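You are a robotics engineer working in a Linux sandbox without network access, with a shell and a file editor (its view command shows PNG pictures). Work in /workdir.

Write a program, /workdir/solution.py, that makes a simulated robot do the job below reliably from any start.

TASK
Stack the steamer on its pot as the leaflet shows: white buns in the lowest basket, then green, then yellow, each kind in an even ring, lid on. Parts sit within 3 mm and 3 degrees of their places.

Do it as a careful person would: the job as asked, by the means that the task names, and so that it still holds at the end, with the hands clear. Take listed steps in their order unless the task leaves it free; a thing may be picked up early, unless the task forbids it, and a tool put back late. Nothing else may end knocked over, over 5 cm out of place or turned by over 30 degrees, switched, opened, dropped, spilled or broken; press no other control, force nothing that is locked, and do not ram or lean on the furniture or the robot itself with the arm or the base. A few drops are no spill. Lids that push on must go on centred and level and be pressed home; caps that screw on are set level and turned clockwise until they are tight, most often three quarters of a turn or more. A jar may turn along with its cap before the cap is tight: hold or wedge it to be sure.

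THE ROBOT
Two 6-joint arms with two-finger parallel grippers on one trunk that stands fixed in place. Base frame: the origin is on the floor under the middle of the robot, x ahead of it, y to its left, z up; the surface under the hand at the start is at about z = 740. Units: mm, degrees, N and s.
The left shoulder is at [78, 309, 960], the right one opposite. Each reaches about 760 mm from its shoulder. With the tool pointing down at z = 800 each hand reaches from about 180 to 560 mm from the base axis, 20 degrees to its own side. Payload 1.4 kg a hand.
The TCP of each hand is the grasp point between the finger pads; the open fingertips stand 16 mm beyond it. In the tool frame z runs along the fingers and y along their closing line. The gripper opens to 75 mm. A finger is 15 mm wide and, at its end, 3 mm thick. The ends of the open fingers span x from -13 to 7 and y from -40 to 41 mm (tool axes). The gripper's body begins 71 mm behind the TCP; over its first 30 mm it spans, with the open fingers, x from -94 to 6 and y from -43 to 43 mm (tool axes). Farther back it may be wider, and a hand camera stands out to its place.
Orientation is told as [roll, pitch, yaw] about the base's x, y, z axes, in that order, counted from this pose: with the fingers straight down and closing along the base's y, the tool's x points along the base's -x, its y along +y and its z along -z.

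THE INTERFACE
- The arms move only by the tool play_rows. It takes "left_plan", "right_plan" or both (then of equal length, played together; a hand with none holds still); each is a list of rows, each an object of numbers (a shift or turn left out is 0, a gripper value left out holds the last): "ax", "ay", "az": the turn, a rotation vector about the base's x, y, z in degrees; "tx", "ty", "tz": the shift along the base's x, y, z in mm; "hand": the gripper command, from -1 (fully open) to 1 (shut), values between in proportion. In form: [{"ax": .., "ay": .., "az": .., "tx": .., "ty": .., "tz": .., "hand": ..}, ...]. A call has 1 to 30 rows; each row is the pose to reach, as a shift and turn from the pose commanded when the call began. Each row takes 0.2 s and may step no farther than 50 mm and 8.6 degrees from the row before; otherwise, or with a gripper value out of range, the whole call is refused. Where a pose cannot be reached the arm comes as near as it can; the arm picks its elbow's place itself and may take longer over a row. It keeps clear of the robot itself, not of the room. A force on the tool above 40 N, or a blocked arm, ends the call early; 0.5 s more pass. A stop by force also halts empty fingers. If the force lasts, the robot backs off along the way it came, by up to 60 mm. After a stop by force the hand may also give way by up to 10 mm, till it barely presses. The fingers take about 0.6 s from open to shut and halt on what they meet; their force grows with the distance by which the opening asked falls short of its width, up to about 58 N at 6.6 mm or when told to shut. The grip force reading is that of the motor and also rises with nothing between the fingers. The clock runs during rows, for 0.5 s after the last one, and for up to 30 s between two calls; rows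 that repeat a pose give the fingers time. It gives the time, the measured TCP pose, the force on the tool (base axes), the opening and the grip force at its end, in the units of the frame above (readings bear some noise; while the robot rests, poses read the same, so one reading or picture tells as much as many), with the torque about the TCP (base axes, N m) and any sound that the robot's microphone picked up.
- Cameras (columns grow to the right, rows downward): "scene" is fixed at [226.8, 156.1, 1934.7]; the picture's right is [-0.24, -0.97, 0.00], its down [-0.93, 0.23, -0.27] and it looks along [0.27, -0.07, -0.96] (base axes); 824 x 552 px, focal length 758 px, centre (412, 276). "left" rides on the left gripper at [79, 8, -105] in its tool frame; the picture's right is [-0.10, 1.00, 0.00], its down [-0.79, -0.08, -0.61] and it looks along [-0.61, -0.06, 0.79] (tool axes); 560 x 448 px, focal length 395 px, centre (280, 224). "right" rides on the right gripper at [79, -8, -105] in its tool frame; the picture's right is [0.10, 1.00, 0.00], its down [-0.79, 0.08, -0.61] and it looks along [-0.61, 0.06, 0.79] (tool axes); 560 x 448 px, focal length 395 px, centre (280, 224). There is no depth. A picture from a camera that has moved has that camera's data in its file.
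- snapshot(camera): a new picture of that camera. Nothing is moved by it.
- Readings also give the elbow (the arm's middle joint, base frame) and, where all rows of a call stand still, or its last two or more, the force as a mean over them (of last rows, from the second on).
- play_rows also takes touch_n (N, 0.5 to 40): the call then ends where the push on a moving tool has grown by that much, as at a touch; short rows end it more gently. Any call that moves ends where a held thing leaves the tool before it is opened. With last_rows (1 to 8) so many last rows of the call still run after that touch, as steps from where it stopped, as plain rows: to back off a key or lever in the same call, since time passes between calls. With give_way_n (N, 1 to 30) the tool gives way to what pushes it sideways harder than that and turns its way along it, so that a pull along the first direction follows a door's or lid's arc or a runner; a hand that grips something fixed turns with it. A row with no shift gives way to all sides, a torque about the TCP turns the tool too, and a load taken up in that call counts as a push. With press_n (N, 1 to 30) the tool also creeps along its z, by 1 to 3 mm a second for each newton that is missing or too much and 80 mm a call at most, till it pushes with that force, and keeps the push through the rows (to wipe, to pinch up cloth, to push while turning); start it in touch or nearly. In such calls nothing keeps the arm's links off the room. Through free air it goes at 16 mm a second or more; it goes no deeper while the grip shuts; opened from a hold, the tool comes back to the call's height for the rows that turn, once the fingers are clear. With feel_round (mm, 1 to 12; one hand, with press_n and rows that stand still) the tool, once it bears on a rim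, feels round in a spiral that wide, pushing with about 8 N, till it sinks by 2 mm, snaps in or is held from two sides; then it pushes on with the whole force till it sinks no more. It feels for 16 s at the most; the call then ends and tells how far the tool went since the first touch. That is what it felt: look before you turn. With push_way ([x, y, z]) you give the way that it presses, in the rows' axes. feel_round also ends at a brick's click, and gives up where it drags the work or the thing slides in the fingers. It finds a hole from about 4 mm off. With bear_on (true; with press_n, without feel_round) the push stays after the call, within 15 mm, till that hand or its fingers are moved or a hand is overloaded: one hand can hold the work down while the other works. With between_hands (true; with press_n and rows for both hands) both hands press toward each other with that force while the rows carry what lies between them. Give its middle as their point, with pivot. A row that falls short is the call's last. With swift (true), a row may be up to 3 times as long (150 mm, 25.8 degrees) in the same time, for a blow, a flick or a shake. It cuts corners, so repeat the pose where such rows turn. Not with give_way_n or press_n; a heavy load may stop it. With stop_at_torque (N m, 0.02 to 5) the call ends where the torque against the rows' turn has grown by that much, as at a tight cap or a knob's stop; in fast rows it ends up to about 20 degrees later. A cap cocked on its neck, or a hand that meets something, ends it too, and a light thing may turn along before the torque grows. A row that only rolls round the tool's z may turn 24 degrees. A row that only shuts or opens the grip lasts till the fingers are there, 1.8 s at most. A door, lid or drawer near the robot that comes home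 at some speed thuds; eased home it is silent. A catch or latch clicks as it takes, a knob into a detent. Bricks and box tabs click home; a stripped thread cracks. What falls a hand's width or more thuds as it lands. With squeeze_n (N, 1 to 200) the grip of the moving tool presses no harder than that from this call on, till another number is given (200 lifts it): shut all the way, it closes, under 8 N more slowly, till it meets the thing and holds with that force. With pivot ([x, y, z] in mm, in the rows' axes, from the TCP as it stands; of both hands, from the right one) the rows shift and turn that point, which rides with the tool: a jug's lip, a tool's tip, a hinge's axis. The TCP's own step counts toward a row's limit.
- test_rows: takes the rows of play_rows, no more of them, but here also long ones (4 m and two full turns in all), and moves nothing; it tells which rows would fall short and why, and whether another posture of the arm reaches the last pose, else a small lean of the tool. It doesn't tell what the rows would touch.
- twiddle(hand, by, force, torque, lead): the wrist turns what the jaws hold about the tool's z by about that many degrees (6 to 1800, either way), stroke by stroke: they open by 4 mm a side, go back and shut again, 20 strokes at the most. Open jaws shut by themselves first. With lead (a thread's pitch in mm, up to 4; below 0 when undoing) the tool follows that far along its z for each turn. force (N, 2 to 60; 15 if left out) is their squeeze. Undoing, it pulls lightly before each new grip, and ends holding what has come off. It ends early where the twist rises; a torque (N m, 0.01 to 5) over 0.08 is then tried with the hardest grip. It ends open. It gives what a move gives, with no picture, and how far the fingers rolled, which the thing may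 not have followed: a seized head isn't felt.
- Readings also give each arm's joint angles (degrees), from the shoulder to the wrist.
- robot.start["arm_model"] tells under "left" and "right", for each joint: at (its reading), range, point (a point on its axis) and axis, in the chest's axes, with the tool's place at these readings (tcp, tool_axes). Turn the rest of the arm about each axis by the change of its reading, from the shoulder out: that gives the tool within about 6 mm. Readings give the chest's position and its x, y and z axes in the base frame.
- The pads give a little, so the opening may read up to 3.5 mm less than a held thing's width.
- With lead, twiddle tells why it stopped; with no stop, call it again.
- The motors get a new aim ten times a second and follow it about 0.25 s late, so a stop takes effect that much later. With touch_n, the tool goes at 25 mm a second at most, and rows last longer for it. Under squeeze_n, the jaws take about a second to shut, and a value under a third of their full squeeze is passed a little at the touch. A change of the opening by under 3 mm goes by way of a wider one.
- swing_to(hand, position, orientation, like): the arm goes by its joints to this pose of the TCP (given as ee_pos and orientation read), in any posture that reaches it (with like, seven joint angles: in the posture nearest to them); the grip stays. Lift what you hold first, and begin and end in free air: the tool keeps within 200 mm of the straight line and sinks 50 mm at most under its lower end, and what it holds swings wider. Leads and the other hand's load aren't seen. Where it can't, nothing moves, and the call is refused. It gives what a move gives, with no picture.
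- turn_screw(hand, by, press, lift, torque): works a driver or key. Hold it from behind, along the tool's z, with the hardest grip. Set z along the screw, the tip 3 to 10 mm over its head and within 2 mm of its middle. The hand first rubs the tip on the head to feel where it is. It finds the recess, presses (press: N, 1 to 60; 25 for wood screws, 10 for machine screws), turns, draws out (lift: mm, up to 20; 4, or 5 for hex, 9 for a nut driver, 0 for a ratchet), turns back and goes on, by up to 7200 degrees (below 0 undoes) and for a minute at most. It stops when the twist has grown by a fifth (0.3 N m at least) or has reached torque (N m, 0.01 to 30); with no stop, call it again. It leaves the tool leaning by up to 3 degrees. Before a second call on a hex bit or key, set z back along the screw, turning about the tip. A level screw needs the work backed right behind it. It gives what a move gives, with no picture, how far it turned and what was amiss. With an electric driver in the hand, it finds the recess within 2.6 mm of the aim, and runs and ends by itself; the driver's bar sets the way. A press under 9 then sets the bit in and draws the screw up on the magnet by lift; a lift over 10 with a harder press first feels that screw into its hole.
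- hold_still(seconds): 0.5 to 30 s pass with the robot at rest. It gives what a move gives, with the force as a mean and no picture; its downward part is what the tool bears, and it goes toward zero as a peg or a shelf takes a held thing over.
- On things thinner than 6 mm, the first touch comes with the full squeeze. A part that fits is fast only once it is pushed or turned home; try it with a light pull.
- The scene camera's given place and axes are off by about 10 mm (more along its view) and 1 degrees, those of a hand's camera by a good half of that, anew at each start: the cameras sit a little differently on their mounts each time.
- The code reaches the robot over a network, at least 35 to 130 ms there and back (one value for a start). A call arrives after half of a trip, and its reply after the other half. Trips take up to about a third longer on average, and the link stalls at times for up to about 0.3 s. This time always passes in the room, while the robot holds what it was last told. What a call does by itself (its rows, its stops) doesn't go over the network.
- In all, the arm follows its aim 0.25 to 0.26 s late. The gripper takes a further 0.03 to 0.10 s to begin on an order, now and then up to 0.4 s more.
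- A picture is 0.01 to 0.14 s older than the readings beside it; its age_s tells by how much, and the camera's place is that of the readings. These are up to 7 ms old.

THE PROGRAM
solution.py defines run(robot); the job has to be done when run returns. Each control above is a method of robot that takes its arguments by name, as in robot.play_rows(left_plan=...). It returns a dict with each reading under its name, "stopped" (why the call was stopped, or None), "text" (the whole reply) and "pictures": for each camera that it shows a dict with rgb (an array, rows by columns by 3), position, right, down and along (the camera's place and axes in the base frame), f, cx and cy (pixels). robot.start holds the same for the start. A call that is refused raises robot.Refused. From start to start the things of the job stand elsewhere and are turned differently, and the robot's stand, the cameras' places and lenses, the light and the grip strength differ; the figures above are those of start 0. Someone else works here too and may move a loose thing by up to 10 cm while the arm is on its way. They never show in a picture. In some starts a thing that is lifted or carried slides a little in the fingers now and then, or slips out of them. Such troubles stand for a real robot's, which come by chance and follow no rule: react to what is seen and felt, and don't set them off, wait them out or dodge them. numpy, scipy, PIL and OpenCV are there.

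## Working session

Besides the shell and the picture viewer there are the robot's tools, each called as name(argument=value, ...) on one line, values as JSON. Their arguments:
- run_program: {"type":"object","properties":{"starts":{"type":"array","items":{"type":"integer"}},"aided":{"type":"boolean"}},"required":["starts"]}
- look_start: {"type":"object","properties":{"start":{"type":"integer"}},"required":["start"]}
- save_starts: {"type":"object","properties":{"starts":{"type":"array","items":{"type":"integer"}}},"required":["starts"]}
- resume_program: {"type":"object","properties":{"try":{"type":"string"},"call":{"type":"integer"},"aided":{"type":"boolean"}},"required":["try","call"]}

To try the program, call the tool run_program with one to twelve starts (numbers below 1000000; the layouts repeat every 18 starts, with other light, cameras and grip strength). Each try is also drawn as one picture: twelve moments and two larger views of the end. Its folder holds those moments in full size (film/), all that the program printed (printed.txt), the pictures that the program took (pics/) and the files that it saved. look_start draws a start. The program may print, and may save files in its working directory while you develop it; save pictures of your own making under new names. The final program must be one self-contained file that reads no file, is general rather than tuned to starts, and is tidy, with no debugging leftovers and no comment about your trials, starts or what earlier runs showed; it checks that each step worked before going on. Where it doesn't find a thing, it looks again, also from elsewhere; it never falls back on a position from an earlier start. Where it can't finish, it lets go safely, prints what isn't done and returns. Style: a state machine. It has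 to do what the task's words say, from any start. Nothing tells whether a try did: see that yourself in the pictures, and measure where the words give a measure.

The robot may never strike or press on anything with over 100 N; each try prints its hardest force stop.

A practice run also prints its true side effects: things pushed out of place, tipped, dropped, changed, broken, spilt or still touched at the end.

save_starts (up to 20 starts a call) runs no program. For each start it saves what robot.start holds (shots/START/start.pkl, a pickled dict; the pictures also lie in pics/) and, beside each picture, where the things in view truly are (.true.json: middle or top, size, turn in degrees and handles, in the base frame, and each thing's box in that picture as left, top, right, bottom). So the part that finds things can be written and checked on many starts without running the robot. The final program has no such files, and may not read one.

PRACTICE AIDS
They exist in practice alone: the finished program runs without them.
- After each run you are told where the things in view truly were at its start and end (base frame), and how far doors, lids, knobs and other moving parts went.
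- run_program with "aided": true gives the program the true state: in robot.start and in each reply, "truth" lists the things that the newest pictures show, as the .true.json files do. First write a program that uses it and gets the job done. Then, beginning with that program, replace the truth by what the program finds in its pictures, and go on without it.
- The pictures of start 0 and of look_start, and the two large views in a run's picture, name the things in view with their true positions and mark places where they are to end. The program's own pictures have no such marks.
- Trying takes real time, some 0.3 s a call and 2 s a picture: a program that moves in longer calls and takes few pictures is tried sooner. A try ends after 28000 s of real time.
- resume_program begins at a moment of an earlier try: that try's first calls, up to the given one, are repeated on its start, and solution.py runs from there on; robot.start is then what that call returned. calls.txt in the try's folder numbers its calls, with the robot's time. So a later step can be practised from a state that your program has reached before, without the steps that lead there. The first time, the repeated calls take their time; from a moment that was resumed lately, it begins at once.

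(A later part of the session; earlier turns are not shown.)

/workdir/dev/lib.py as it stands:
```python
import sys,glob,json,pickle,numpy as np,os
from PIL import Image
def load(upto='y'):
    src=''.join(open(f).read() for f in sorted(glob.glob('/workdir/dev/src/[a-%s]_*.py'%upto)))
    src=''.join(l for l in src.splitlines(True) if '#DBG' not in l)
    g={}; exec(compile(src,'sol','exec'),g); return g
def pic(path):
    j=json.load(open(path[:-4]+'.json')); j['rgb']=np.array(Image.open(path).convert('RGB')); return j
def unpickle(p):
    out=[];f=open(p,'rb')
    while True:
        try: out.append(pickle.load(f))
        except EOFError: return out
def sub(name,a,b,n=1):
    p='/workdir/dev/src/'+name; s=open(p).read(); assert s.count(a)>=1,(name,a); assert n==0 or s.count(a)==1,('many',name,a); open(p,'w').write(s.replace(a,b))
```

```bash
cd /workdir/dev; cat src/c_parts.py; cat dry.py
```

```text
# ---------------------------------------------------------------- fingers, handles and slats

def fit_shape(view, shape, start, spread, reaches, polarity=1):
    """Fits numbers that give edge pixels and their normals; returns them with the share of edges found."""
    values, nudges = np.array(start, float), np.eye(len(start)) * 1e-2
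    prior = 1 / np.square(spread)
    for reach in reaches:
        pixels, normals = shape(values)
        jacobian = np.stack([((shape(values + nudge)[0] - pixels) * normals).sum(1) for nudge in nudges], 1) / 1e-2
        offsets, quality = colour_edge(view, pixels, normals, reach, polarity)
        step = np.zeros(len(values))
        for scale in np.geomspace(max(reach / 2, 1.0), max(reach / 5, 0.6), 4):
            weight = quality / (1 + ((offsets - jacobian @ step) / scale) ** 2) ** 2 / (2 * scale ** 2)
            step = np.linalg.solve(jacobian.T @ (jacobian * weight[:, None]) + np.diag(prior),
                                   jacobian.T @ (weight * offsets) - prior * (values - start))
        values = values + step
    return values, float(np.mean(quality * (abs(offsets - jacobian @ step) < 1.3)))


def along(corners, counts):
    """Points spread over the sides of an open polygon, with each side's direction."""
    shares = [np.arange(1, count + 1)[:, None] / (count + 1) for count in counts]
    sides = np.diff(corners, axis=0)
    points = np.vstack([corner + share * side for corner, share, side in zip(corners, shares, sides)])
    return points, np.repeat(unit(sides), counts, axis=0)


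def finger_edges(width):
    halves = [along(FINGER_EDGE * [1, side, 1] + [0, side * width / 2, 0], (10, 8, 2, 4, 8)) for side in (1, -1)]
    return np.vstack([halves[0][0], halves[1][0]]), np.vstack([halves[0][1], -halves[1][1]])


def fit_mount(view, width):
    """A camera's true place and axes on its hand, from a view posed in the tool's frame."""
    points, directions = finger_edges(width)

    def shape(values):
        moved = [view.project(p @ turn(values[3:]).T + values[:3]) for p in (points, points + 0.01 * directions)]
        return moved[0], unit(moved[1] - moved[0])[:, ::-1] * [-1, 1]

    normals, light = shape(np.zeros(6))[1], view.light
    wide, deep = np.arange(-18, 18.1, 0.9), np.arange(-15, 15.1, 2.5)
    shifts = np.stack(np.meshgrid(wide, wide, deep), -1).reshape(-1, 3) @ view.axes.T
    pixels = view.project(points + shifts[:, None])
    contrast = np.tanh(2 * (view.sample(light, pixels + 3 * normals) - view.sample(light, pixels - 3 * normals)))
    start = np.r_[shifts[np.argmax(contrast.sum(1))], 0, 0, 0]
    values, support = fit_shape(view, shape, start, (5, 5, 5, 0.4, 0.4, 0.4), (7, 4, 3, 2, 2))
    return (view.position - values[:3]) @ turn(values[3:]), turn(values[3:]).T @ view.axes, support


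def hand_hulls(width):
    """Convex sets of tool points that cover what a hand's camera sees of the hand."""
    waist = [(6, 7.5, -11), (6, 0, -11), (-30, 0, -11)]
    root = [(6, 22, -46), (6, 0, -46), (-45, 0, -29), (-45, 12, -35), (6, 26, -75), (6, 0, -75)]
    fingers = [np.vstack([part, waist]) * [1, side, 1] + [0, side * width / 2, 0]
               for part in (FINGER_EDGE[2:5], root) for side in (1, -1)]
    body = np.array([(x, y, z) for x, z in ((-62, -32), (-62, -85), (6, -85)) for y in (-90, 90)], float)
    return fingers + [body]


def tube_edges(view, points, directions, radius):
    """Both edges of a tube in the picture, with their outward normals."""
    outward = unit(np.cross(directions, points - view.position))
    points, outward = np.vstack([points, points]), np.vstack([outward, -outward])
    pixels = view.project(points + radius * outward)
    return pixels, unit(view.project(points + (radius + 0.1) * outward) - pixels)


def tube_contrast(view, points, directions, radius):
    """How much darker than its surroundings a tube is just inside both its edges, up to 1."""
    pixels, normals = tube_edges(view, points, directions, radius)
    outside, inside = (view.sample(view.light, pixels + side * normals) for side in (2.0, -2.0))
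    return np.tanh((outside - inside) / 0.12).reshape(2, -1).min(0)


def bow(start, reach, half, corner):
    """The middle line of a U-shaped handle that reaches along x, with its directions."""
    bends = np.arange(15, 90, 15.0)
    points = np.vstack([np.linspace([start, half, 0], [reach - corner, half, 0], 6),
                        [reach - corner, half - corner, 0] + corner * heading(90 - bends),
                        np.linspace([reach, half - corner, 0], [reach, 0, 0], 4)[:-1]])
    ways = heading(-np.r_[np.zeros(6), bends, np.full(3, 90.0)])
    return [np.vstack([v, v * [1, -1, 1]]) for v in (points, ways)]


def pot_yaw(view, fit):
    """Heading of the line through the pot's handles, or None where they do not show."""
    line, directions = (np.vstack([v, v * [-1, -1, 1]]) for v in bow(**POT_HANDLE))

    def placed(yaw):
        points = fit.origin + line @ about(2, yaw).T - POT_HANDLE_DROP * UP
        over_rim = view.on_plane(view.project(points), fit.origin[2]) - fit.origin
        shown = view.sees(points) & (np.linalg.norm(over_rim, axis=1) > POT_RIM[1] + 5)
        return points, directions @ about(2, yaw).T, shown

    def outlined(yaw):
        points, ways, shown = placed(yaw)
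        return (tube_contrast(view, points, ways, POT_HANDLE_TUBE) * shown).sum()

    yaw = max(np.arange(0, 180, 1.0), key=outlined)
    shown = placed(yaw)[2]
    if outlined(yaw) < 6.0 or shown.sum() < 20:
        return None

    def shape(values):
        points, ways, _ = placed(values[0])
        return tube_edges(view, points[shown], ways[shown], values[1])

    values, support = fit_shape(view, shape, (yaw, POT_HANDLE_TUBE), (2.0, 0.2), (3, 2, 2))
    return values[0] if support > 0.5 else None


def pattern(view, fit, depth, shows):
    """Places on a disc that lies some depth under a rim, and the fine detail of their colours.

    shows picks places, given a function that tells how far from the axis their sight lines pass a height.
    """
    steps = np.arange(-56, 56.1, 0.8)
    grid = np.stack(np.broadcast_arrays(steps[None], steps[:, None], -depth), -1)
    level = tilt_to(fit.axis)
    points, eye = fit.origin + grid @ level.T, (view.position - fit.origin) @ level

    def passing(height):
        return np.linalg.norm((grid + (eye - grid) * (height + depth) / (eye[2] + depth))[..., :2], axis=-1)

    shown = view.sees(points) & shows(passing)
    values = view.sample(view.colours, view.project(points)) * shown[..., None]
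    smooth, weight = (cv2.GaussianBlur(image.astype(np.float32), (0, 0), 10) for image in (values, shown))
    return grid[shown], (values - smooth / (weight[..., None] + 1e-6))[shown].T


def across_stripes(places, detail):
    """The heading across parallel stripes, and the share of the detail that they make up."""
    def striped(yaw):
        across = places @ heading(yaw) + 60
        low, part = across.astype(int), across % 1
        sums, counts = (np.bincount(low, w * (1 - part), 122) + np.bincount(low + 1, w * part, 122)
                        for w in (detail, 1.0))
        return (sums ** 2 / (counts + 3)).sum() / (detail ** 2).sum()

    yaw = max(np.arange(0, 180, 3.0), key=striped)
    near = np.arange(-3, 3.1, 0.5)
    yaw += max(near, key=lambda step: striped(yaw + step))
    curve = np.polyfit(near / 2, [striped(yaw + step) for step in near / 2], 2)
    return yaw + float(np.clip(-curve[1] / (2 * min(curve[0], -1e-9)), -1, 1)), curve[2]


def slat_yaw(view, fit):
    """Heading across a basket's slats, or None where they do not show."""
    places, (light, _, _) = pattern(view, fit, BASKET_DEPTH,
                                    lambda passing: (passing(-BASKET_DEPTH) < 52) & (passing(0) < 60))
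    if len(places) < 3500:
        return None
    yaw, share = across_stripes(places, np.tanh(light / 0.3))
    return yaw if share > 0.6 else None


def weave_yaw(view, fit):
    """Heading across the lid's handle, from the diagonals of its weave, or None where there is no weave."""
    places, (light, _, yellow) = pattern(view, fit, WEAVE_DEPTH, lambda passing: (passing(-WEAVE_DEPTH) < 56) & (
        np.min([passing(height) for height in (0, 12, 26)], axis=0) > 26))
    if len(places) < 2000 or light.std() > 0.13:
        return None
    yaw, share = across_stripes(places, yellow)
    wave = abs(np.mean(yellow * np.exp(2j * np.pi * (places @ heading(yaw)) / WEAVE_PERIOD))) / yellow.std()
    return yaw - WEAVE_ANGLE if share > 0.3 and wave > 0.36 else None


YAW_FINDERS = {"pot": pot_yaw, "basket": slat_yaw, "lid": weave_yaw}


def fit_held(view, kind, middle, axis):
    """Fits the rim and the wall's lower edge of a basket or lid that is near the camera and partly out of view."""
    count, (inner, outer) = 120, BASKET_RIM
    # Radius, height, the side that shows (1 toward the camera, -1 away, 0 both) and the edge's polarity.
    rings = np.array([(inner, 0, 0, 1), (outer, -BEVEL, 1, -1), (outer - BEVEL / 2, -BEVEL / 2, -1, 0),
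                      (outer, FOOT + BEVEL - MIDDLES[kind], 1, 0)])

    def contour(fit):
        return [np.concatenate(parts) for parts in zip(*(circle(view, fit, *ring[:2], count) for ring in rings))]

    points, (side, polarity) = contour(Fit(middle, axis))[0], np.repeat(rings[:, 2:], count, axis=0).T
    radial = np.cross(np.cross(axis, points - middle), axis)
    facing = (unit(radial) * unit(view.position - points)).sum(1) - 0.05
    used = (facing * side >= 0) & ((points - view.position) @ view.axes[:, 2] > 20)
    return fit_edges(view, Fit(middle, axis), lambda fit: [part[used] for part in contour(fit)],
                     lambda pixels, normals, reach: colour_edge(view, pixels, normals, reach, polarity[used]),
                     (14, 10, 6, 4, 3, 2.5), (2.0, 0.7 if kind == "basket" else 2.0, 2.0), 2.0)


def find_held(view, kind, middle, axis):
    """The best fit of a held basket or lid, in the tool's frame, where it may have slid or swung in the pads."""
    first = Fit(middle, axis)
    best, chance = fit_held(view, kind, middle, axis), np.random.default_rng(0)
    for attempt in range(360):
        if best.support > np.interp(attempt, (0, 30, 60, 240), (0.9, 0.88, 0.8, 0.72)):
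            break
        base, size = [(best, 1.0), (best, 3.0), (first, 3.0 + attempt / 60)][attempt % 3]
        swung = turn(chance.normal(size=3) * size * [1.3 if kind == "lid" else 0.2, 1, 0])
        start = PADS + swung @ (base.origin - PADS) + chance.normal(size=3) * size * [0.9, 0, 0.9]
        best = max(best, fit_held(view, kind, start, swung @ base.axis), key=lambda fit: fit.support)
    return best
"""python3 dev/dry.py layout [seed] [v] : whole job with a fake robot and oracle sight"""
import sys; sys.path.insert(0,'/workdir/dev')
from lib import *
from layouts import layout
import time, traceback, re
def make(verbose):
    src=''.join(open(f).read() for f in sorted(glob.glob('/workdir/dev/src/[a-y]_*.py')))
    g={}; exec(compile(src,'sol','exec'),g); return g
def dry(k,seed=0,verbose=False,events=None,arm_sd=1.0):
    G=make(verbose); globals().update({a:b for a,b in G.items() if a[0]!='_'})
    rng=np.random.default_rng(seed*100+k); LOG=[]; N=[0,0.0]
    def dbg(*a):
        s='[%d %.0f] '%(N[0],N[1])+' '.join(str(x) for x in a); LOG.append(s)
        if verbose: print(s)
    def tool_text(axes):
        z,y,x=Rotation.from_matrix(axes@TOOL_DOWN).as_euler('ZYX',degrees=True); return '(%.0f %.0f %.0f)'%(z,-y,x)
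    no=lambda *a,**k:None
    G.update(dbg=dbg,tool_text=tool_text,dbg_view=no,dbg_seen=lambda j,v,s:dbg(' look',j.hand.name,j.hand.pose[0].round(),''.join(t.kind[0] for t in s)),dbg_pose=no,dbg_world=no,dbg_hook=no,dbg_after=no,dbg_robot=lambda r:r)
    class T:
        def __init__(s,kind,m,yaw): s.kind,s.middle,s.R=kind,np.array(m,float),about(2,yaw); s.held=None
        yaw=property(lambda s:bearing(s.R[:,0])); axis=property(lambda s:s.R[:,2]); tipped=property(lambda s:s.R[2,2]<0.9)
    L=layout(k); things=[T(n,np.r_[c[:2],z+MIDDLES[n]],y+90) for n,c,y,z in L if n!='tray']
    B=np.array([t.middle for t in things if t.kind=='basket']); first=B.min(0)
    if not any(t.kind=='lid' for t in things): things.append(T('lid',np.r_[first[:2]+166,744+24],rng.uniform(-5,5)))
    trayB=np.r_[first[:2]+64,746]; on=np.array([t.middle for t in things if t.kind in OUTLINES and t.middle[2]>755])
    trayA=trayB+[5,-524,0]
    trays=[(trayA,np.eye(3)),(trayB,np.eye(3))]
    def floor(p): return 744. if min(World.beyond_tray(p,t) for t in trays)<0 else 740.
    for t in things:
        if t.kind in OUTLINES: t.middle[2]=floor(t.middle)+13
    for kind,n,_ in LAYERS:
        while sum(t.kind==kind for t in things)<n:
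            p=trayA+np.r_[rng.uniform(-230,230,2),0]
            if p[0]>200 and abs(World.beyond_tray(p,trays[0]))>28 and all(np.hypot(*(t.middle-p)[:2])>(58 if t.kind in OUTLINES else 140) for t in things): things.append(T(kind,np.r_[p[:2],floor(p)+13],0))
    pot=[t for t in things if t.kind=='pot'][0]
    start=pickle.load(open('/workdir/shots/%d/start.pkl'%k,'rb'))
    class Refused(Exception): pass
    class Arm: pass
    arms={}; worst=[99,None]
    for n in HANDS:
        a=arms[n]=Arm(); a.kin=Kinematics(start['arm_model'][n],np.array(start['chest position']))
        a.read=(np.array(start[n+'_ee_pos']),Rotation.from_euler('xyz',start[n+'_orientation'],degrees=True).as_matrix()@TOOL_DOWN); a.width=75.
        b=Belief(); a.model=ArmModel(a.kin,b,a.kin.angles(*a.read)[0]); b.mean=b.mean+arm_sd*0.6*np.linalg.cholesky(b.cov+1e-9*np.eye(24))@rng.normal(size=24)
        v=View(start['pictures'][n]); a.given=((v.position-a.read[0])@a.read[1],a.read[1].T@v.axes); a.held=None
    def true(n): a=arms[n]; return a.model.tool(a.kin.angles(*a.read)[0])
    def under(t):
        z=floor(t.middle)
        for o in things:
            if o is not t and not o.held and o.kind in('pot','basket') and np.hypot(*(o.middle-t.middle)[:2])<60 and o.middle[2]<t.middle[2]+(40 if t.kind in OUTLINES else 0):
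                z=max(z,o.middle[2]-(BASKET_DEPTH if t.kind in OUTLINES else FOOT))
        return z
    def drop(t):
        if t.axis[2]>0.62 or t.kind not in OUTLINES: t.R=about(2,t.yaw)
        t.held=None; t.middle[2]=under(t)+height_of_middle(t.kind,t.axis)
    job=[None]; grey=np.full((448,560,3),150,np.uint8)
    class Robot:
        def __init__(s): s.start=start; s.Refused=Refused
        def reply(s):
            o=dict(stopped=None,text='')
            for n,a in arms.items():
                o[n+'_ee_pos']=a.read[0]; o[n+'_orientation']=Rotation.from_matrix(a.read[1]@TOOL_DOWN).as_euler('xyz',degrees=True); o[n+'_gripper_width']=a.width
            return o
        def snapshot(s,camera):
            N[0]+=1; N[1]+=1; a=arms[camera]; ax=a.read[1]@a.given[1]
            return dict(pictures={camera:dict(start['pictures'][camera],rgb=grey,position=a.read[0]+a.read[1]@a.given[0],right=ax[:,0],down=ax[:,1],along=ax[:,2])})
        def play_rows(s,left_plan=None,right_plan=None,**o):
            N[0]+=1; n='left' if left_plan else 'right'; a=arms[n]; rows=left_plan or right_plan; N[1]+=0.7+0.2*len(rows)
            p0,R0=a.read; last=(p0,R0); text=''
            assert 1<=len(rows)<=30
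            P=[]
            for r in rows:
                p=p0+[r.get(c,0) for c in('tx','ty','tz')]; R=turn([r.get(c,0) for c in('ax','ay','az')])@R0
                if np.linalg.norm(p-last[0])>50 or np.linalg.norm(rotvec_of(R@last[1].T))>8.6: raise Refused('step too long %s %s'%(p-last[0],rotvec_of(R@last[1].T)))
                last=(p,R); ang=a.kin.angles(p,R)[0]; P.append(ang)
                if (ang<a.kin.limits[:,0]-2.2).any() or (ang>a.kin.limits[:,1]+2.2).any(): text='out of reach'; dbg('REACH',ang.round())
            a.read=last; p,R=true(n)
            if job[0]:
                W=World(); W.trays=trays; W.things=[t for t in things if not t.held and not (t.kind=='lid' and np.linalg.norm(t.middle-p)<90)]
                h=job[0].hands[n]; m=h.model; h.model=a.model
                c=W.clearance(*h.body(np.array(P),a.width)).min() if a.width>38 or not (a.held and a.held.kind in OUTLINES) else 9; h.model=m
                if c<worst[0]: worst[:]=c,N[0]
                if c<-2.5: dbg('TOUCH',c.round(1))
            if a.held:
                a.held.middle,a.held.R=p+R@a.held.held[0],R@a.held.held[1]
                if events and len(rows)>8 and rng.random()<events:
                    t=a.held; a.held=None; a.width=0.; q=P[rng.integers(len(P))]; pp,RR=a.model.tool(q); t.middle=pp+RR@t.held[0]; t.held=None
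                    for _ in range(200):
                        d=[np.hypot(*(o.middle-t.middle)[:2]) for o in things]
                        r=17 if t.kind in OUTLINES else 70
                        if t.middle[0]>200 and all(o is t or (o.kind in OUTLINES and (x>r+17 or covered(o))) or (o.kind not in OUTLINES and (x>r+85 or (x<45 and r<20 and o.kind!='lid'))) for o,x in zip(things,d)): break
                        t.middle[:2]+=rng.normal(size=2)*15
                    if t.kind in OUTLINES and rng.random()<0.6: t.R=about(2,rng.uniform(0,360))@about(1,rng.choice(TIPPED_TILTS[t.kind]))
                    t.middle[2]=1000; drop(t); dbg('EVENT drop',t.kind,t.middle.round(),t.tipped)
            elif events and len(rows)>8 and N[0]>25 and rng.random()<events/3:
                c=[t for t in things if np.hypot(*(t.middle-pot.middle)[:2])>70]
                if c:
                    t=job[0].thing and min(c,key=lambda t:np.linalg.norm(t.middle-job[0].thing.middle)); t=t if t and rng.random()<0.7 else c[rng.integers(len(c))]
                    for _ in range(50):
                        m=t.middle+heading(rng.uniform(0,360))*rng.uniform(30,100); r=17 if t.kind in OUTLINES else 70
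                        if m[0]>190+r and min(np.hypot(m[0]-60,abs(m[1])-300),999)<690 and all(o is t or np.hypot(*(o.middle-m)[:2])>r+(25 if o.kind in OUTLINES else 90) for o in things) and min(abs(World.beyond_tray(m,x)+4) for x in trays)>r+6:
                            t.middle=m; t.R=about(2,rng.uniform(-30,30))@t.R; drop(t); dbg('EVENT move',t.kind,m.round()); break
            if 'hand' in rows[-1]:
                w=37.5*(1-rows[-1]['hand'])
                if a.held and w>GRIPPED[a.held.kind]+1: drop(a.held); a.held=None
                if w<1:
                    for t in things:
                        l=(t.middle-p)@R
                        ok={'basket':abs(np.hypot(*(t.middle-p)[:2])-67)<12 and -25<p[2]-t.middle[2]<10,'lid':np.linalg.norm(t.middle+21.5*UP-p-R@PADS)<8,'pot':False}.get(t.kind,np.linalg.norm(l-[0,0,8])<13)
                        if ok:
                            if t.kind in OUTLINES: l[1]=6*(t.axis@R)[1]
                            a.held=t; t.held=(l,R.T@t.R); w=GRIPPED[t.kind]-1; break
                a.width=w
            o=s.reply(); o['text']=text; return o
    robot=Robot()
    # oracle sight
    def cam():
        h=job[0].hand; p,R=true(h.name); return p+R@h.mount[0],R@h.mount[1]
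    def seen_as(view,t):
        p,R=cam(); M=view.axes@R.T; return view.position+M@(t.middle-p),M@t.R
    def covered(t): return any(o is not t and o.kind in('basket','lid') and not o.held and np.hypot(*(o.middle-t.middle)[:2])<60 and o.middle[2]>t.middle[2]+10 and (t.kind not in OUTLINES or o.middle[2]-BASKET_DEPTH>t.middle[2] or o.kind=='lid') for o in things)
    def fit_of(view,t,sd):
        m,R=seen_as(view,t); f=Fit(m+rng.normal(size=3)*sd,R[:,2]); f.R=R; f.t=t; f.support=f.seen=f.closeness=1.
        f.information=np.diag([1/sd**2]*3+[3e4]*3); return f
    def find_buns(view,kind,z,wanted,expected,lost=False,slack=0.2,least_seen=0.55):
        out=[]
        for t in things:
            if t.kind==kind and not t.held and not covered(t):
                f=fit_of(view,t,0.25)
                if t.tipped and not lost and not any(e.tipped and e.apart(f.origin)<10 for e in expected): continue
                if not t.tipped: f.axis=UP
                if (f.origin-view.position)@view.axes[:,2]>20 and view.sees(f.origin+rim_points(16,0)).mean()>least_seen and wanted(f.origin) and abs(f.origin[2]-z-13)<35 and not job[0].world.hidden(view.position,f.origin[None]).any(): out.append(f)
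        return out
    def rim(view,kind,middle,axis,least_seen):
        for t in things:
            if t.kind==kind and not t.held and not covered(t):
                f=fit_of(view,t,0.15); P=f.origin+rim_points(67,0)
                if np.linalg.norm(np.cross(f.origin-middle,unit(middle-view.position)))<14 and np.linalg.norm(f.origin-middle)<40 and (view.sees(P)&((P-view.position)@view.axes[:,2]>5)).mean()>least_seen: return f
    def rim_spots(view,radii,z,around,span):
        for t in things:
            if t.kind in RIMS and not t.held and not covered(t):
                m=seen_as(view,t)[0]; p=view.on_plane(view.project(m),z)
                if np.linalg.norm((p-around)[:2])<span and abs(m[2]-z)<40: yield p
    def yaw(view,f): return bearing(f.R[:,0])+rng.normal()*0.2
    def held(view,kind,middle,axis):
        t=arms[job[0].hand.name].held; f=Fit(t.held[0]+rng.normal(size=3)*0.15,t.held[1][:,2]); f.support=f.seen=1.; f.information=np.eye(6)*20; f.R=t.held[1]; f.t=t; return f
    def measure_round(s,view):
        t=arms[job[0].hand.name].held; s.middle=t.held[0].copy(); R=t.held[1]; s.axes=R if R[:,0]@s.axes[:,0]>0 else R@about(2,180.); return True
    def surfaces(w,views): w.trays=list(trays); w.table=(np.min([World.beyond_tray(w.CELLS,t) for t in trays],0)>0)*(w.CELLS[...,0]<800)*(abs(w.CELLS[...,1])<650)*1.
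    def axis(views,kind,middle):
        t=min(things,key=lambda t:np.linalg.norm(t.middle-middle)); return t.axis if t.tipped else UP
    G.update(find_buns=find_buns,rim_spots=rim_spots,weave_yaw=lambda v,f:0. if f.t.kind=='lid' else None,find_held_bun=held,bun_axis=axis)
    YAW_FINDERS.update(pot=yaw,basket=yaw,lid=yaw); World._rim=staticmethod(rim); World.map_surfaces=surfaces; Hold._measure_round=measure_round
    t0=time.time(); said=[]; G['print']=said.append
    j=Job(robot); job[0]=j
    for h in j.hands.values(): h.mount_support=1
    try: j.run()
    except Exception: said.append(traceback.format_exc())
    stack=sorted((t for t in things if np.hypot(*(t.middle-pot.middle)[:2])<60),key=lambda t:t.middle[2])
    print('layout',k,said,'calls',N[0],'t %.0f'%N[1],'cpu %.0f'%(time.time()-t0),'takes',j.takes,'setbacks',j.setbacks,'worst',np.round(worst[0],1),worst[1],''.join(t.kind[0].upper() if t.tipped else t.kind[0] for t in stack),flush=True)
    if not verbose:
        out={}
        for s in LOG:
            if any(w in s for w in('TROUBLE','TOUCH','REACH','route score','SHORT','STATE search','STATE examine','EVENT')):
                c,rest=s.split('] ',1); key=re.sub(r'[-\d.]+','',rest).strip()[:200]; num=re.findall(r'-?\d+\.\d',rest)
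                out.setdefault(key,[]).append(c[1:].split()[0]+(':'+num[0] if num else ''))
        for a,b in out.items(): print('    ',a,len(b),' '.join(b[:12]))
    return j,things,LOG
if __name__=='__main__':
    ks=range(18) if sys.argv[1]=='all' else [int(x) for x in sys.argv[1].split(',')]
    for k in ks: dry(k,int(sys.argv[2]) if len(sys.argv)>2 else 0,'v' in sys.argv,0.1 if 'e' in sys.argv else None)
```

```bash
cd /workdir/dev; sed -n 215,414p src/b_vision.py
```

```text
                     lambda *line: colour_edge(view, *line), (9, 6, 4, 3), shift_sd, 0.01, roughness)


def track_bun(view, kind, middle, axis):
    """The fit of a bun that is expected at a place. From near by, its known height keeps the fit from straying."""
    distance = np.linalg.norm(middle - view.position)
    fit = fit_bun(view, kind, middle, axis, (20, 20, (distance / 77) ** 2))
    if fit.support < 0.68 and distance < 200:
        fit = max(fit, fit_bun_edges(view, kind, middle, axis, (8, 8, 3), 0.65), key=lambda fit: fit.support)
        fit.information *= 0.1
    return fit


def find_held_bun(view, kind, middle, axis):
    """The best fit of a held bun, in the tool's frame, where it may have slid in the pads."""
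    best = fit_bun_edges(view, kind, middle, axis, (4, 1.5, 4))
    if best.support < 0.7:
        others = [fit_bun_edges(view, kind, middle + far * view.axes[:, 1], axis, (4, 1.5, 4))
                  for far in (-12, -8, -4, 4, 8)]
        best = max([best] + [fit for fit in others if fit.support > best.support + 0.15], key=lambda fit: fit.support)
    return best


def bun_spots(view, kind, z, stride=3):
    """Bun-sized blobs of a kind's colour whose middles would lie at height z, best first."""
    rows, columns = view.free.shape
    pixels = np.stack(np.meshgrid(np.arange(0, columns, stride), np.arange(0, rows, stride)), -1).astype(float)
    points = view.on_plane(pixels, z)
    depth = (points - view.position) @ view.axes[:, 2]
    size = np.clip(17 * view.f / np.maximum(depth, 1), 4, 90)
    sums = cv2.integral(np.dstack([view.likeness(kind) * view.free, view.free]))

    def mean(offset, half):
        low, high = (np.clip(np.rint(pixels + (offset + side * half) * size[..., None] + 0.5).astype(int),
                             0, [columns, rows]) for side in (-1, 1))
        total = (sums[high[..., 1], high[..., 0]] + sums[low[..., 1], low[..., 0]]
                 - sums[low[..., 1], high[..., 0]] - sums[high[..., 1], low[..., 0]])
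        return total[..., 0] / np.maximum(total[..., 1], 1e-3), total[..., 1] / (2 * half * size) ** 2

    inside, shown = mean(np.zeros(2), 0.62)
    around = np.sort([mean(1.45 * way[:2], 0.2)[0] for way in heading(np.arange(0, 360, 30.0))], axis=0)
    score = (inside - 0.5 * around[8] - 0.5 * around.mean(0)) * ramp(shown, 0.4, 0.9)
    score = (score * (inside > 0.45) * (size > 4.5)).astype(np.float32)
    spots = []
    while len(spots) < 10 and score.max() > 0.09:
        at = np.unravel_index(np.argmax(score), score.shape)
        spots.append(points[at])
        score[np.linalg.norm(pixels - pixels[at], axis=-1) < 1.3 * size[at]] = 0
    return spots


def has_colour(view, kind, fit, expected=False):
    """Whether the inside of a fitted outline has the kind's colours; an expected bun may lie in shade."""
    edge = view.project(bun_contour(view, kind, fit, 24)[0])
    middle = edge.mean(0)
    pixels = np.concatenate([middle + share * (edge - middle) for share in (0.25, 0.45, 0.65, 0.8)])
    pixels = pixels[view.sample(view.free, pixels) > 0.99]
    if len(pixels) < 20:
        return False
    light, red, yellow = view.sample(view.colours, pixels).T
    like = view.sample(view.likeness(kind), pixels)
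    if expected:
        return like.mean() > (0.52 if kind == "white" else 0.65)
    if kind == "white":
        return np.median(like) > 0.55 and np.percentile(light, 80) > -0.1
    if kind == "yellow":
        return like.mean() > 0.55 and (yellow - 1.9 * red > 0.15).mean() > 0.1
    return like.mean() > 0.7


def tipped_axes(kind, count):
    """The axes of a bun that has tipped over toward each of so many headings."""
    return [np.sin(tilt) * way + np.cos(tilt) * UP for tilt in np.radians(TIPPED_TILTS[kind])
            for way in heading(np.arange(count) * 360.0 / count)]


def height_of_middle(kind, axis):
    """How far the middle of a part with this axis lies over its lowest point."""
    if kind not in OUTLINES:
        return MIDDLES[kind]
    return (OUTLINES[kind] - [0, BUN_MIDDLE]).dot([np.hypot(*axis[:2]), -axis[2]]).max()


def find_buns(view, kind, z, wanted, expected, lost=False, slack=0.2, least_seen=0.55):
    """Fits of all buns of a kind on a surface at height z: the expected ones and others, which may be lost ones."""
    def plausible(fit, spot, expected):
        nearness = np.linalg.norm(fit.origin - view.position) / np.linalg.norm(spot - view.position)
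        return (fit.seen > least_seen and fit.support > 0.55 and abs(nearness - 1) < slack
                and has_colour(view, kind, fit, expected))

    tracked = [(track_bun(view, kind, bun.middle, bun.axis), bun.middle) for bun in expected
               if wanted(bun.middle) and view.sees(bun.middle[None]).all()]
    fits = [fit for fit, spot in tracked if plausible(fit, spot, np.linalg.norm(fit.origin - spot) < 10)]
    for spot in filter(wanted, bun_spots(view, kind, z + BUN_MIDDLE)):
        if any(np.linalg.norm((spot - other.origin)[:2]) < (14 if other.support > 0.7 else 5) for other in fits):
            continue
        fit = fit_bun(view, kind, spot)
        if fit.support < 0.55 and fit.seen > least_seen:
            start = view.on_plane(view.project(fit.origin), spot[2])
            fit = fit_bun(view, kind, start)
            if lost and 0.2 < fit.support < 0.55 and has_colour(view, kind, fit):
                others = [fit_bun(view, kind, start, other) for other in tipped_axes(kind, 8)]
                fit = max([fit] + [other for other in others if other.support > 0.65], key=lambda fit: fit.support)
        if plausible(fit, spot, False):
            fit.support -= 0.1
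            fits.append(fit)
    fits.sort(key=lambda fit: -fit.support)
    return [fit for index, fit in enumerate(fits)
            if all(np.linalg.norm(fit.origin - other.origin) > 20 for other in fits[:index])]


def filling_misfit(view, fit):
    """The share of a dumpling's picture in which its filling is not as the fit has it."""
    whole = view.hull(bun_contour(view, "yellow", fit)[0]) * view.free
    facing = fit.axis @ (view.position - fit.origin) > BUN_MIDDLE
    disc = facing * view.hull(circle(view, fit, FILLING_RADIUS, BUN_MIDDLE)[0])
    return (abs(view.likeness("filling") - disc) * whole).sum() / max(whole.sum(), 1)


def bun_axis(views, kind, middle, z):
    """The axis with which a bun on a surface at height z fits some views best, an upright one being favoured."""
    def centre(view):
        spots = [middle] + [spot for spot in bun_spots(view, kind, middle[2]) if np.linalg.norm(spot - middle) < 25]
        return view.project(max((fit_bun(view, kind, spot) for spot in spots), key=lambda fit: fit.support).origin)

    def agreement(axis):
        fits = [fit_bun(view, kind, view.on_plane(pixel, z + height_of_middle(kind, axis)), axis, (4, 4, 1.5),
                        (7, 5, 3, 3)) for view, pixel in zip(views, centres)]
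        return np.mean([fit.closeness - (filling_misfit(view, fit) if kind == "yellow" else 0)
                        for view, fit in zip(views, fits)])

    centres = [centre(view) for view in views]
    tipped = max(tipped_axes(kind, 24), key=agreement)
    dbg('  axis', kind, 'upright', round(agreement(UP), 2), 'tipped', round(agreement(tipped), 2), tipped.round(2))  #DBG
    return tipped if agreement(tipped) > agreement(UP) + 0.06 else UP


# ---------------------------------------------------------------- rims

def circle(view, fit, radius, height=0.0, count=72):
    """Points on a circle about a fit's axis, with the normals of its picture."""
    first = unit(np.cross(fit.axis, [0.3, 1.0, 0.0]))
    angles = np.linspace(0, 2 * np.pi, count, endpoint=False)[:, None]
    radial = np.cos(angles) * first + np.sin(angles) * np.cross(fit.axis, first)
    points = fit.origin + radius * radial + height * fit.axis
    outward = unit(np.cross(np.cross(fit.axis, radial), points - view.position))
    return points, outward * np.sign(((points - fit.origin - height * fit.axis) * outward).sum(1, keepdims=True))


def fit_rim(view, radii, middle, axis=UP, reach=10.0, shift_sd=20.0, tilt_sd=4.0):
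    """Fits a flat light ring: roughly by both its edges at once, then by each of them."""
    fit = Fit(middle, axis)

    def band(pixels, normals, reach):
        width = ((view.project(circle(view, fit, radii[1])[0]) - pixels) * normals).sum(1)
        offsets, lines = scan_lines(pixels, normals, reach + 3)
        beyond = lines + (width[:, None] * normals)[:, None]
        rise = np.tanh(slope(view.sample(view.light, lines), 1.2) / 0.06)
        fall = np.tanh(np.linalg.norm(slope(view.sample(view.colours, beyond), 1.2), axis=2) / 0.06)
        found, strength = strongest(offsets, (rise + 0.6 * fall) * view.sample(view.free, lines), reach)
        return found, ramp(strength, 0.4, 1.1)

    fit_edges(view, fit, lambda fit: circle(view, fit, radii[0]), band,
              (reach, reach, max(reach / 2, 4), 4), shift_sd, tilt_sd)
    return fit_rim_edges(view, radii, fit, (2.5, 2, 2), shift_sd, tilt_sd)


def fit_rim_edges(view, radii, fit, reaches, shift_sd, tilt_sd):
    def both(fit):
        return [np.concatenate(pair) for pair in zip(*(circle(view, fit, radius) for radius in radii))]

    def edges(pixels, normals, reach):
        return colour_edge(view, pixels, normals, reach, np.arange(len(pixels)) < len(pixels) // 2)

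    return fit_edges(view, fit, both, edges, reaches, shift_sd, tilt_sd)


def rim_spots(view, radii, z, around, span, cell=2.5):
    """Yields the places within span of a point where such a ring may lie at height z, best first."""
    steps = np.arange(-span - 95, span + 95, cell)
    points = np.stack(np.broadcast_arrays(around[0] + steps[None], around[1] + steps[:, None], z), -1)
    pixels = view.project(points)
    light = cv2.GaussianBlur(view.sample(view.light, pixels), (0, 0), 0.7)
    free = cv2.erode(view.sample(view.free, pixels), np.ones((5, 5)))
    slopes = np.stack(np.gradient(light)[::-1])
    slopes *= free / (np.hypot(*slopes) + 0.04)
    grid = np.stack(np.meshgrid(*[np.arange(-38, 39) * cell] * 2))
    radius = np.hypot(*grid) + 1e-6
    score = np.zeros_like(light)
    for scale in (0.9, 0.95, 1.0, 1.05, 1.1):
        ring = sum(sign * np.exp(-0.5 * ((radius - r * scale) / 2.0) ** 2) for sign, r in zip((1, -0.7), radii))
        kernel = (grid / radius * ring / abs(ring).sum()).astype(np.float32)
        score = np.maximum(score, sum(cv2.filter2D(slopes[k], -1, kernel[k], borderType=cv2.BORDER_CONSTANT)
                                      for k in (0, 1)))
    score[np.linalg.norm(points[..., :2] - around[:2], axis=-1) > span] = 0
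    while score.max() > 0.06:
        at = np.unravel_index(np.argmax(score), score.shape)
        yield points[at]
        score[np.linalg.norm(points - points[at], axis=-1) < 14] = 0
```

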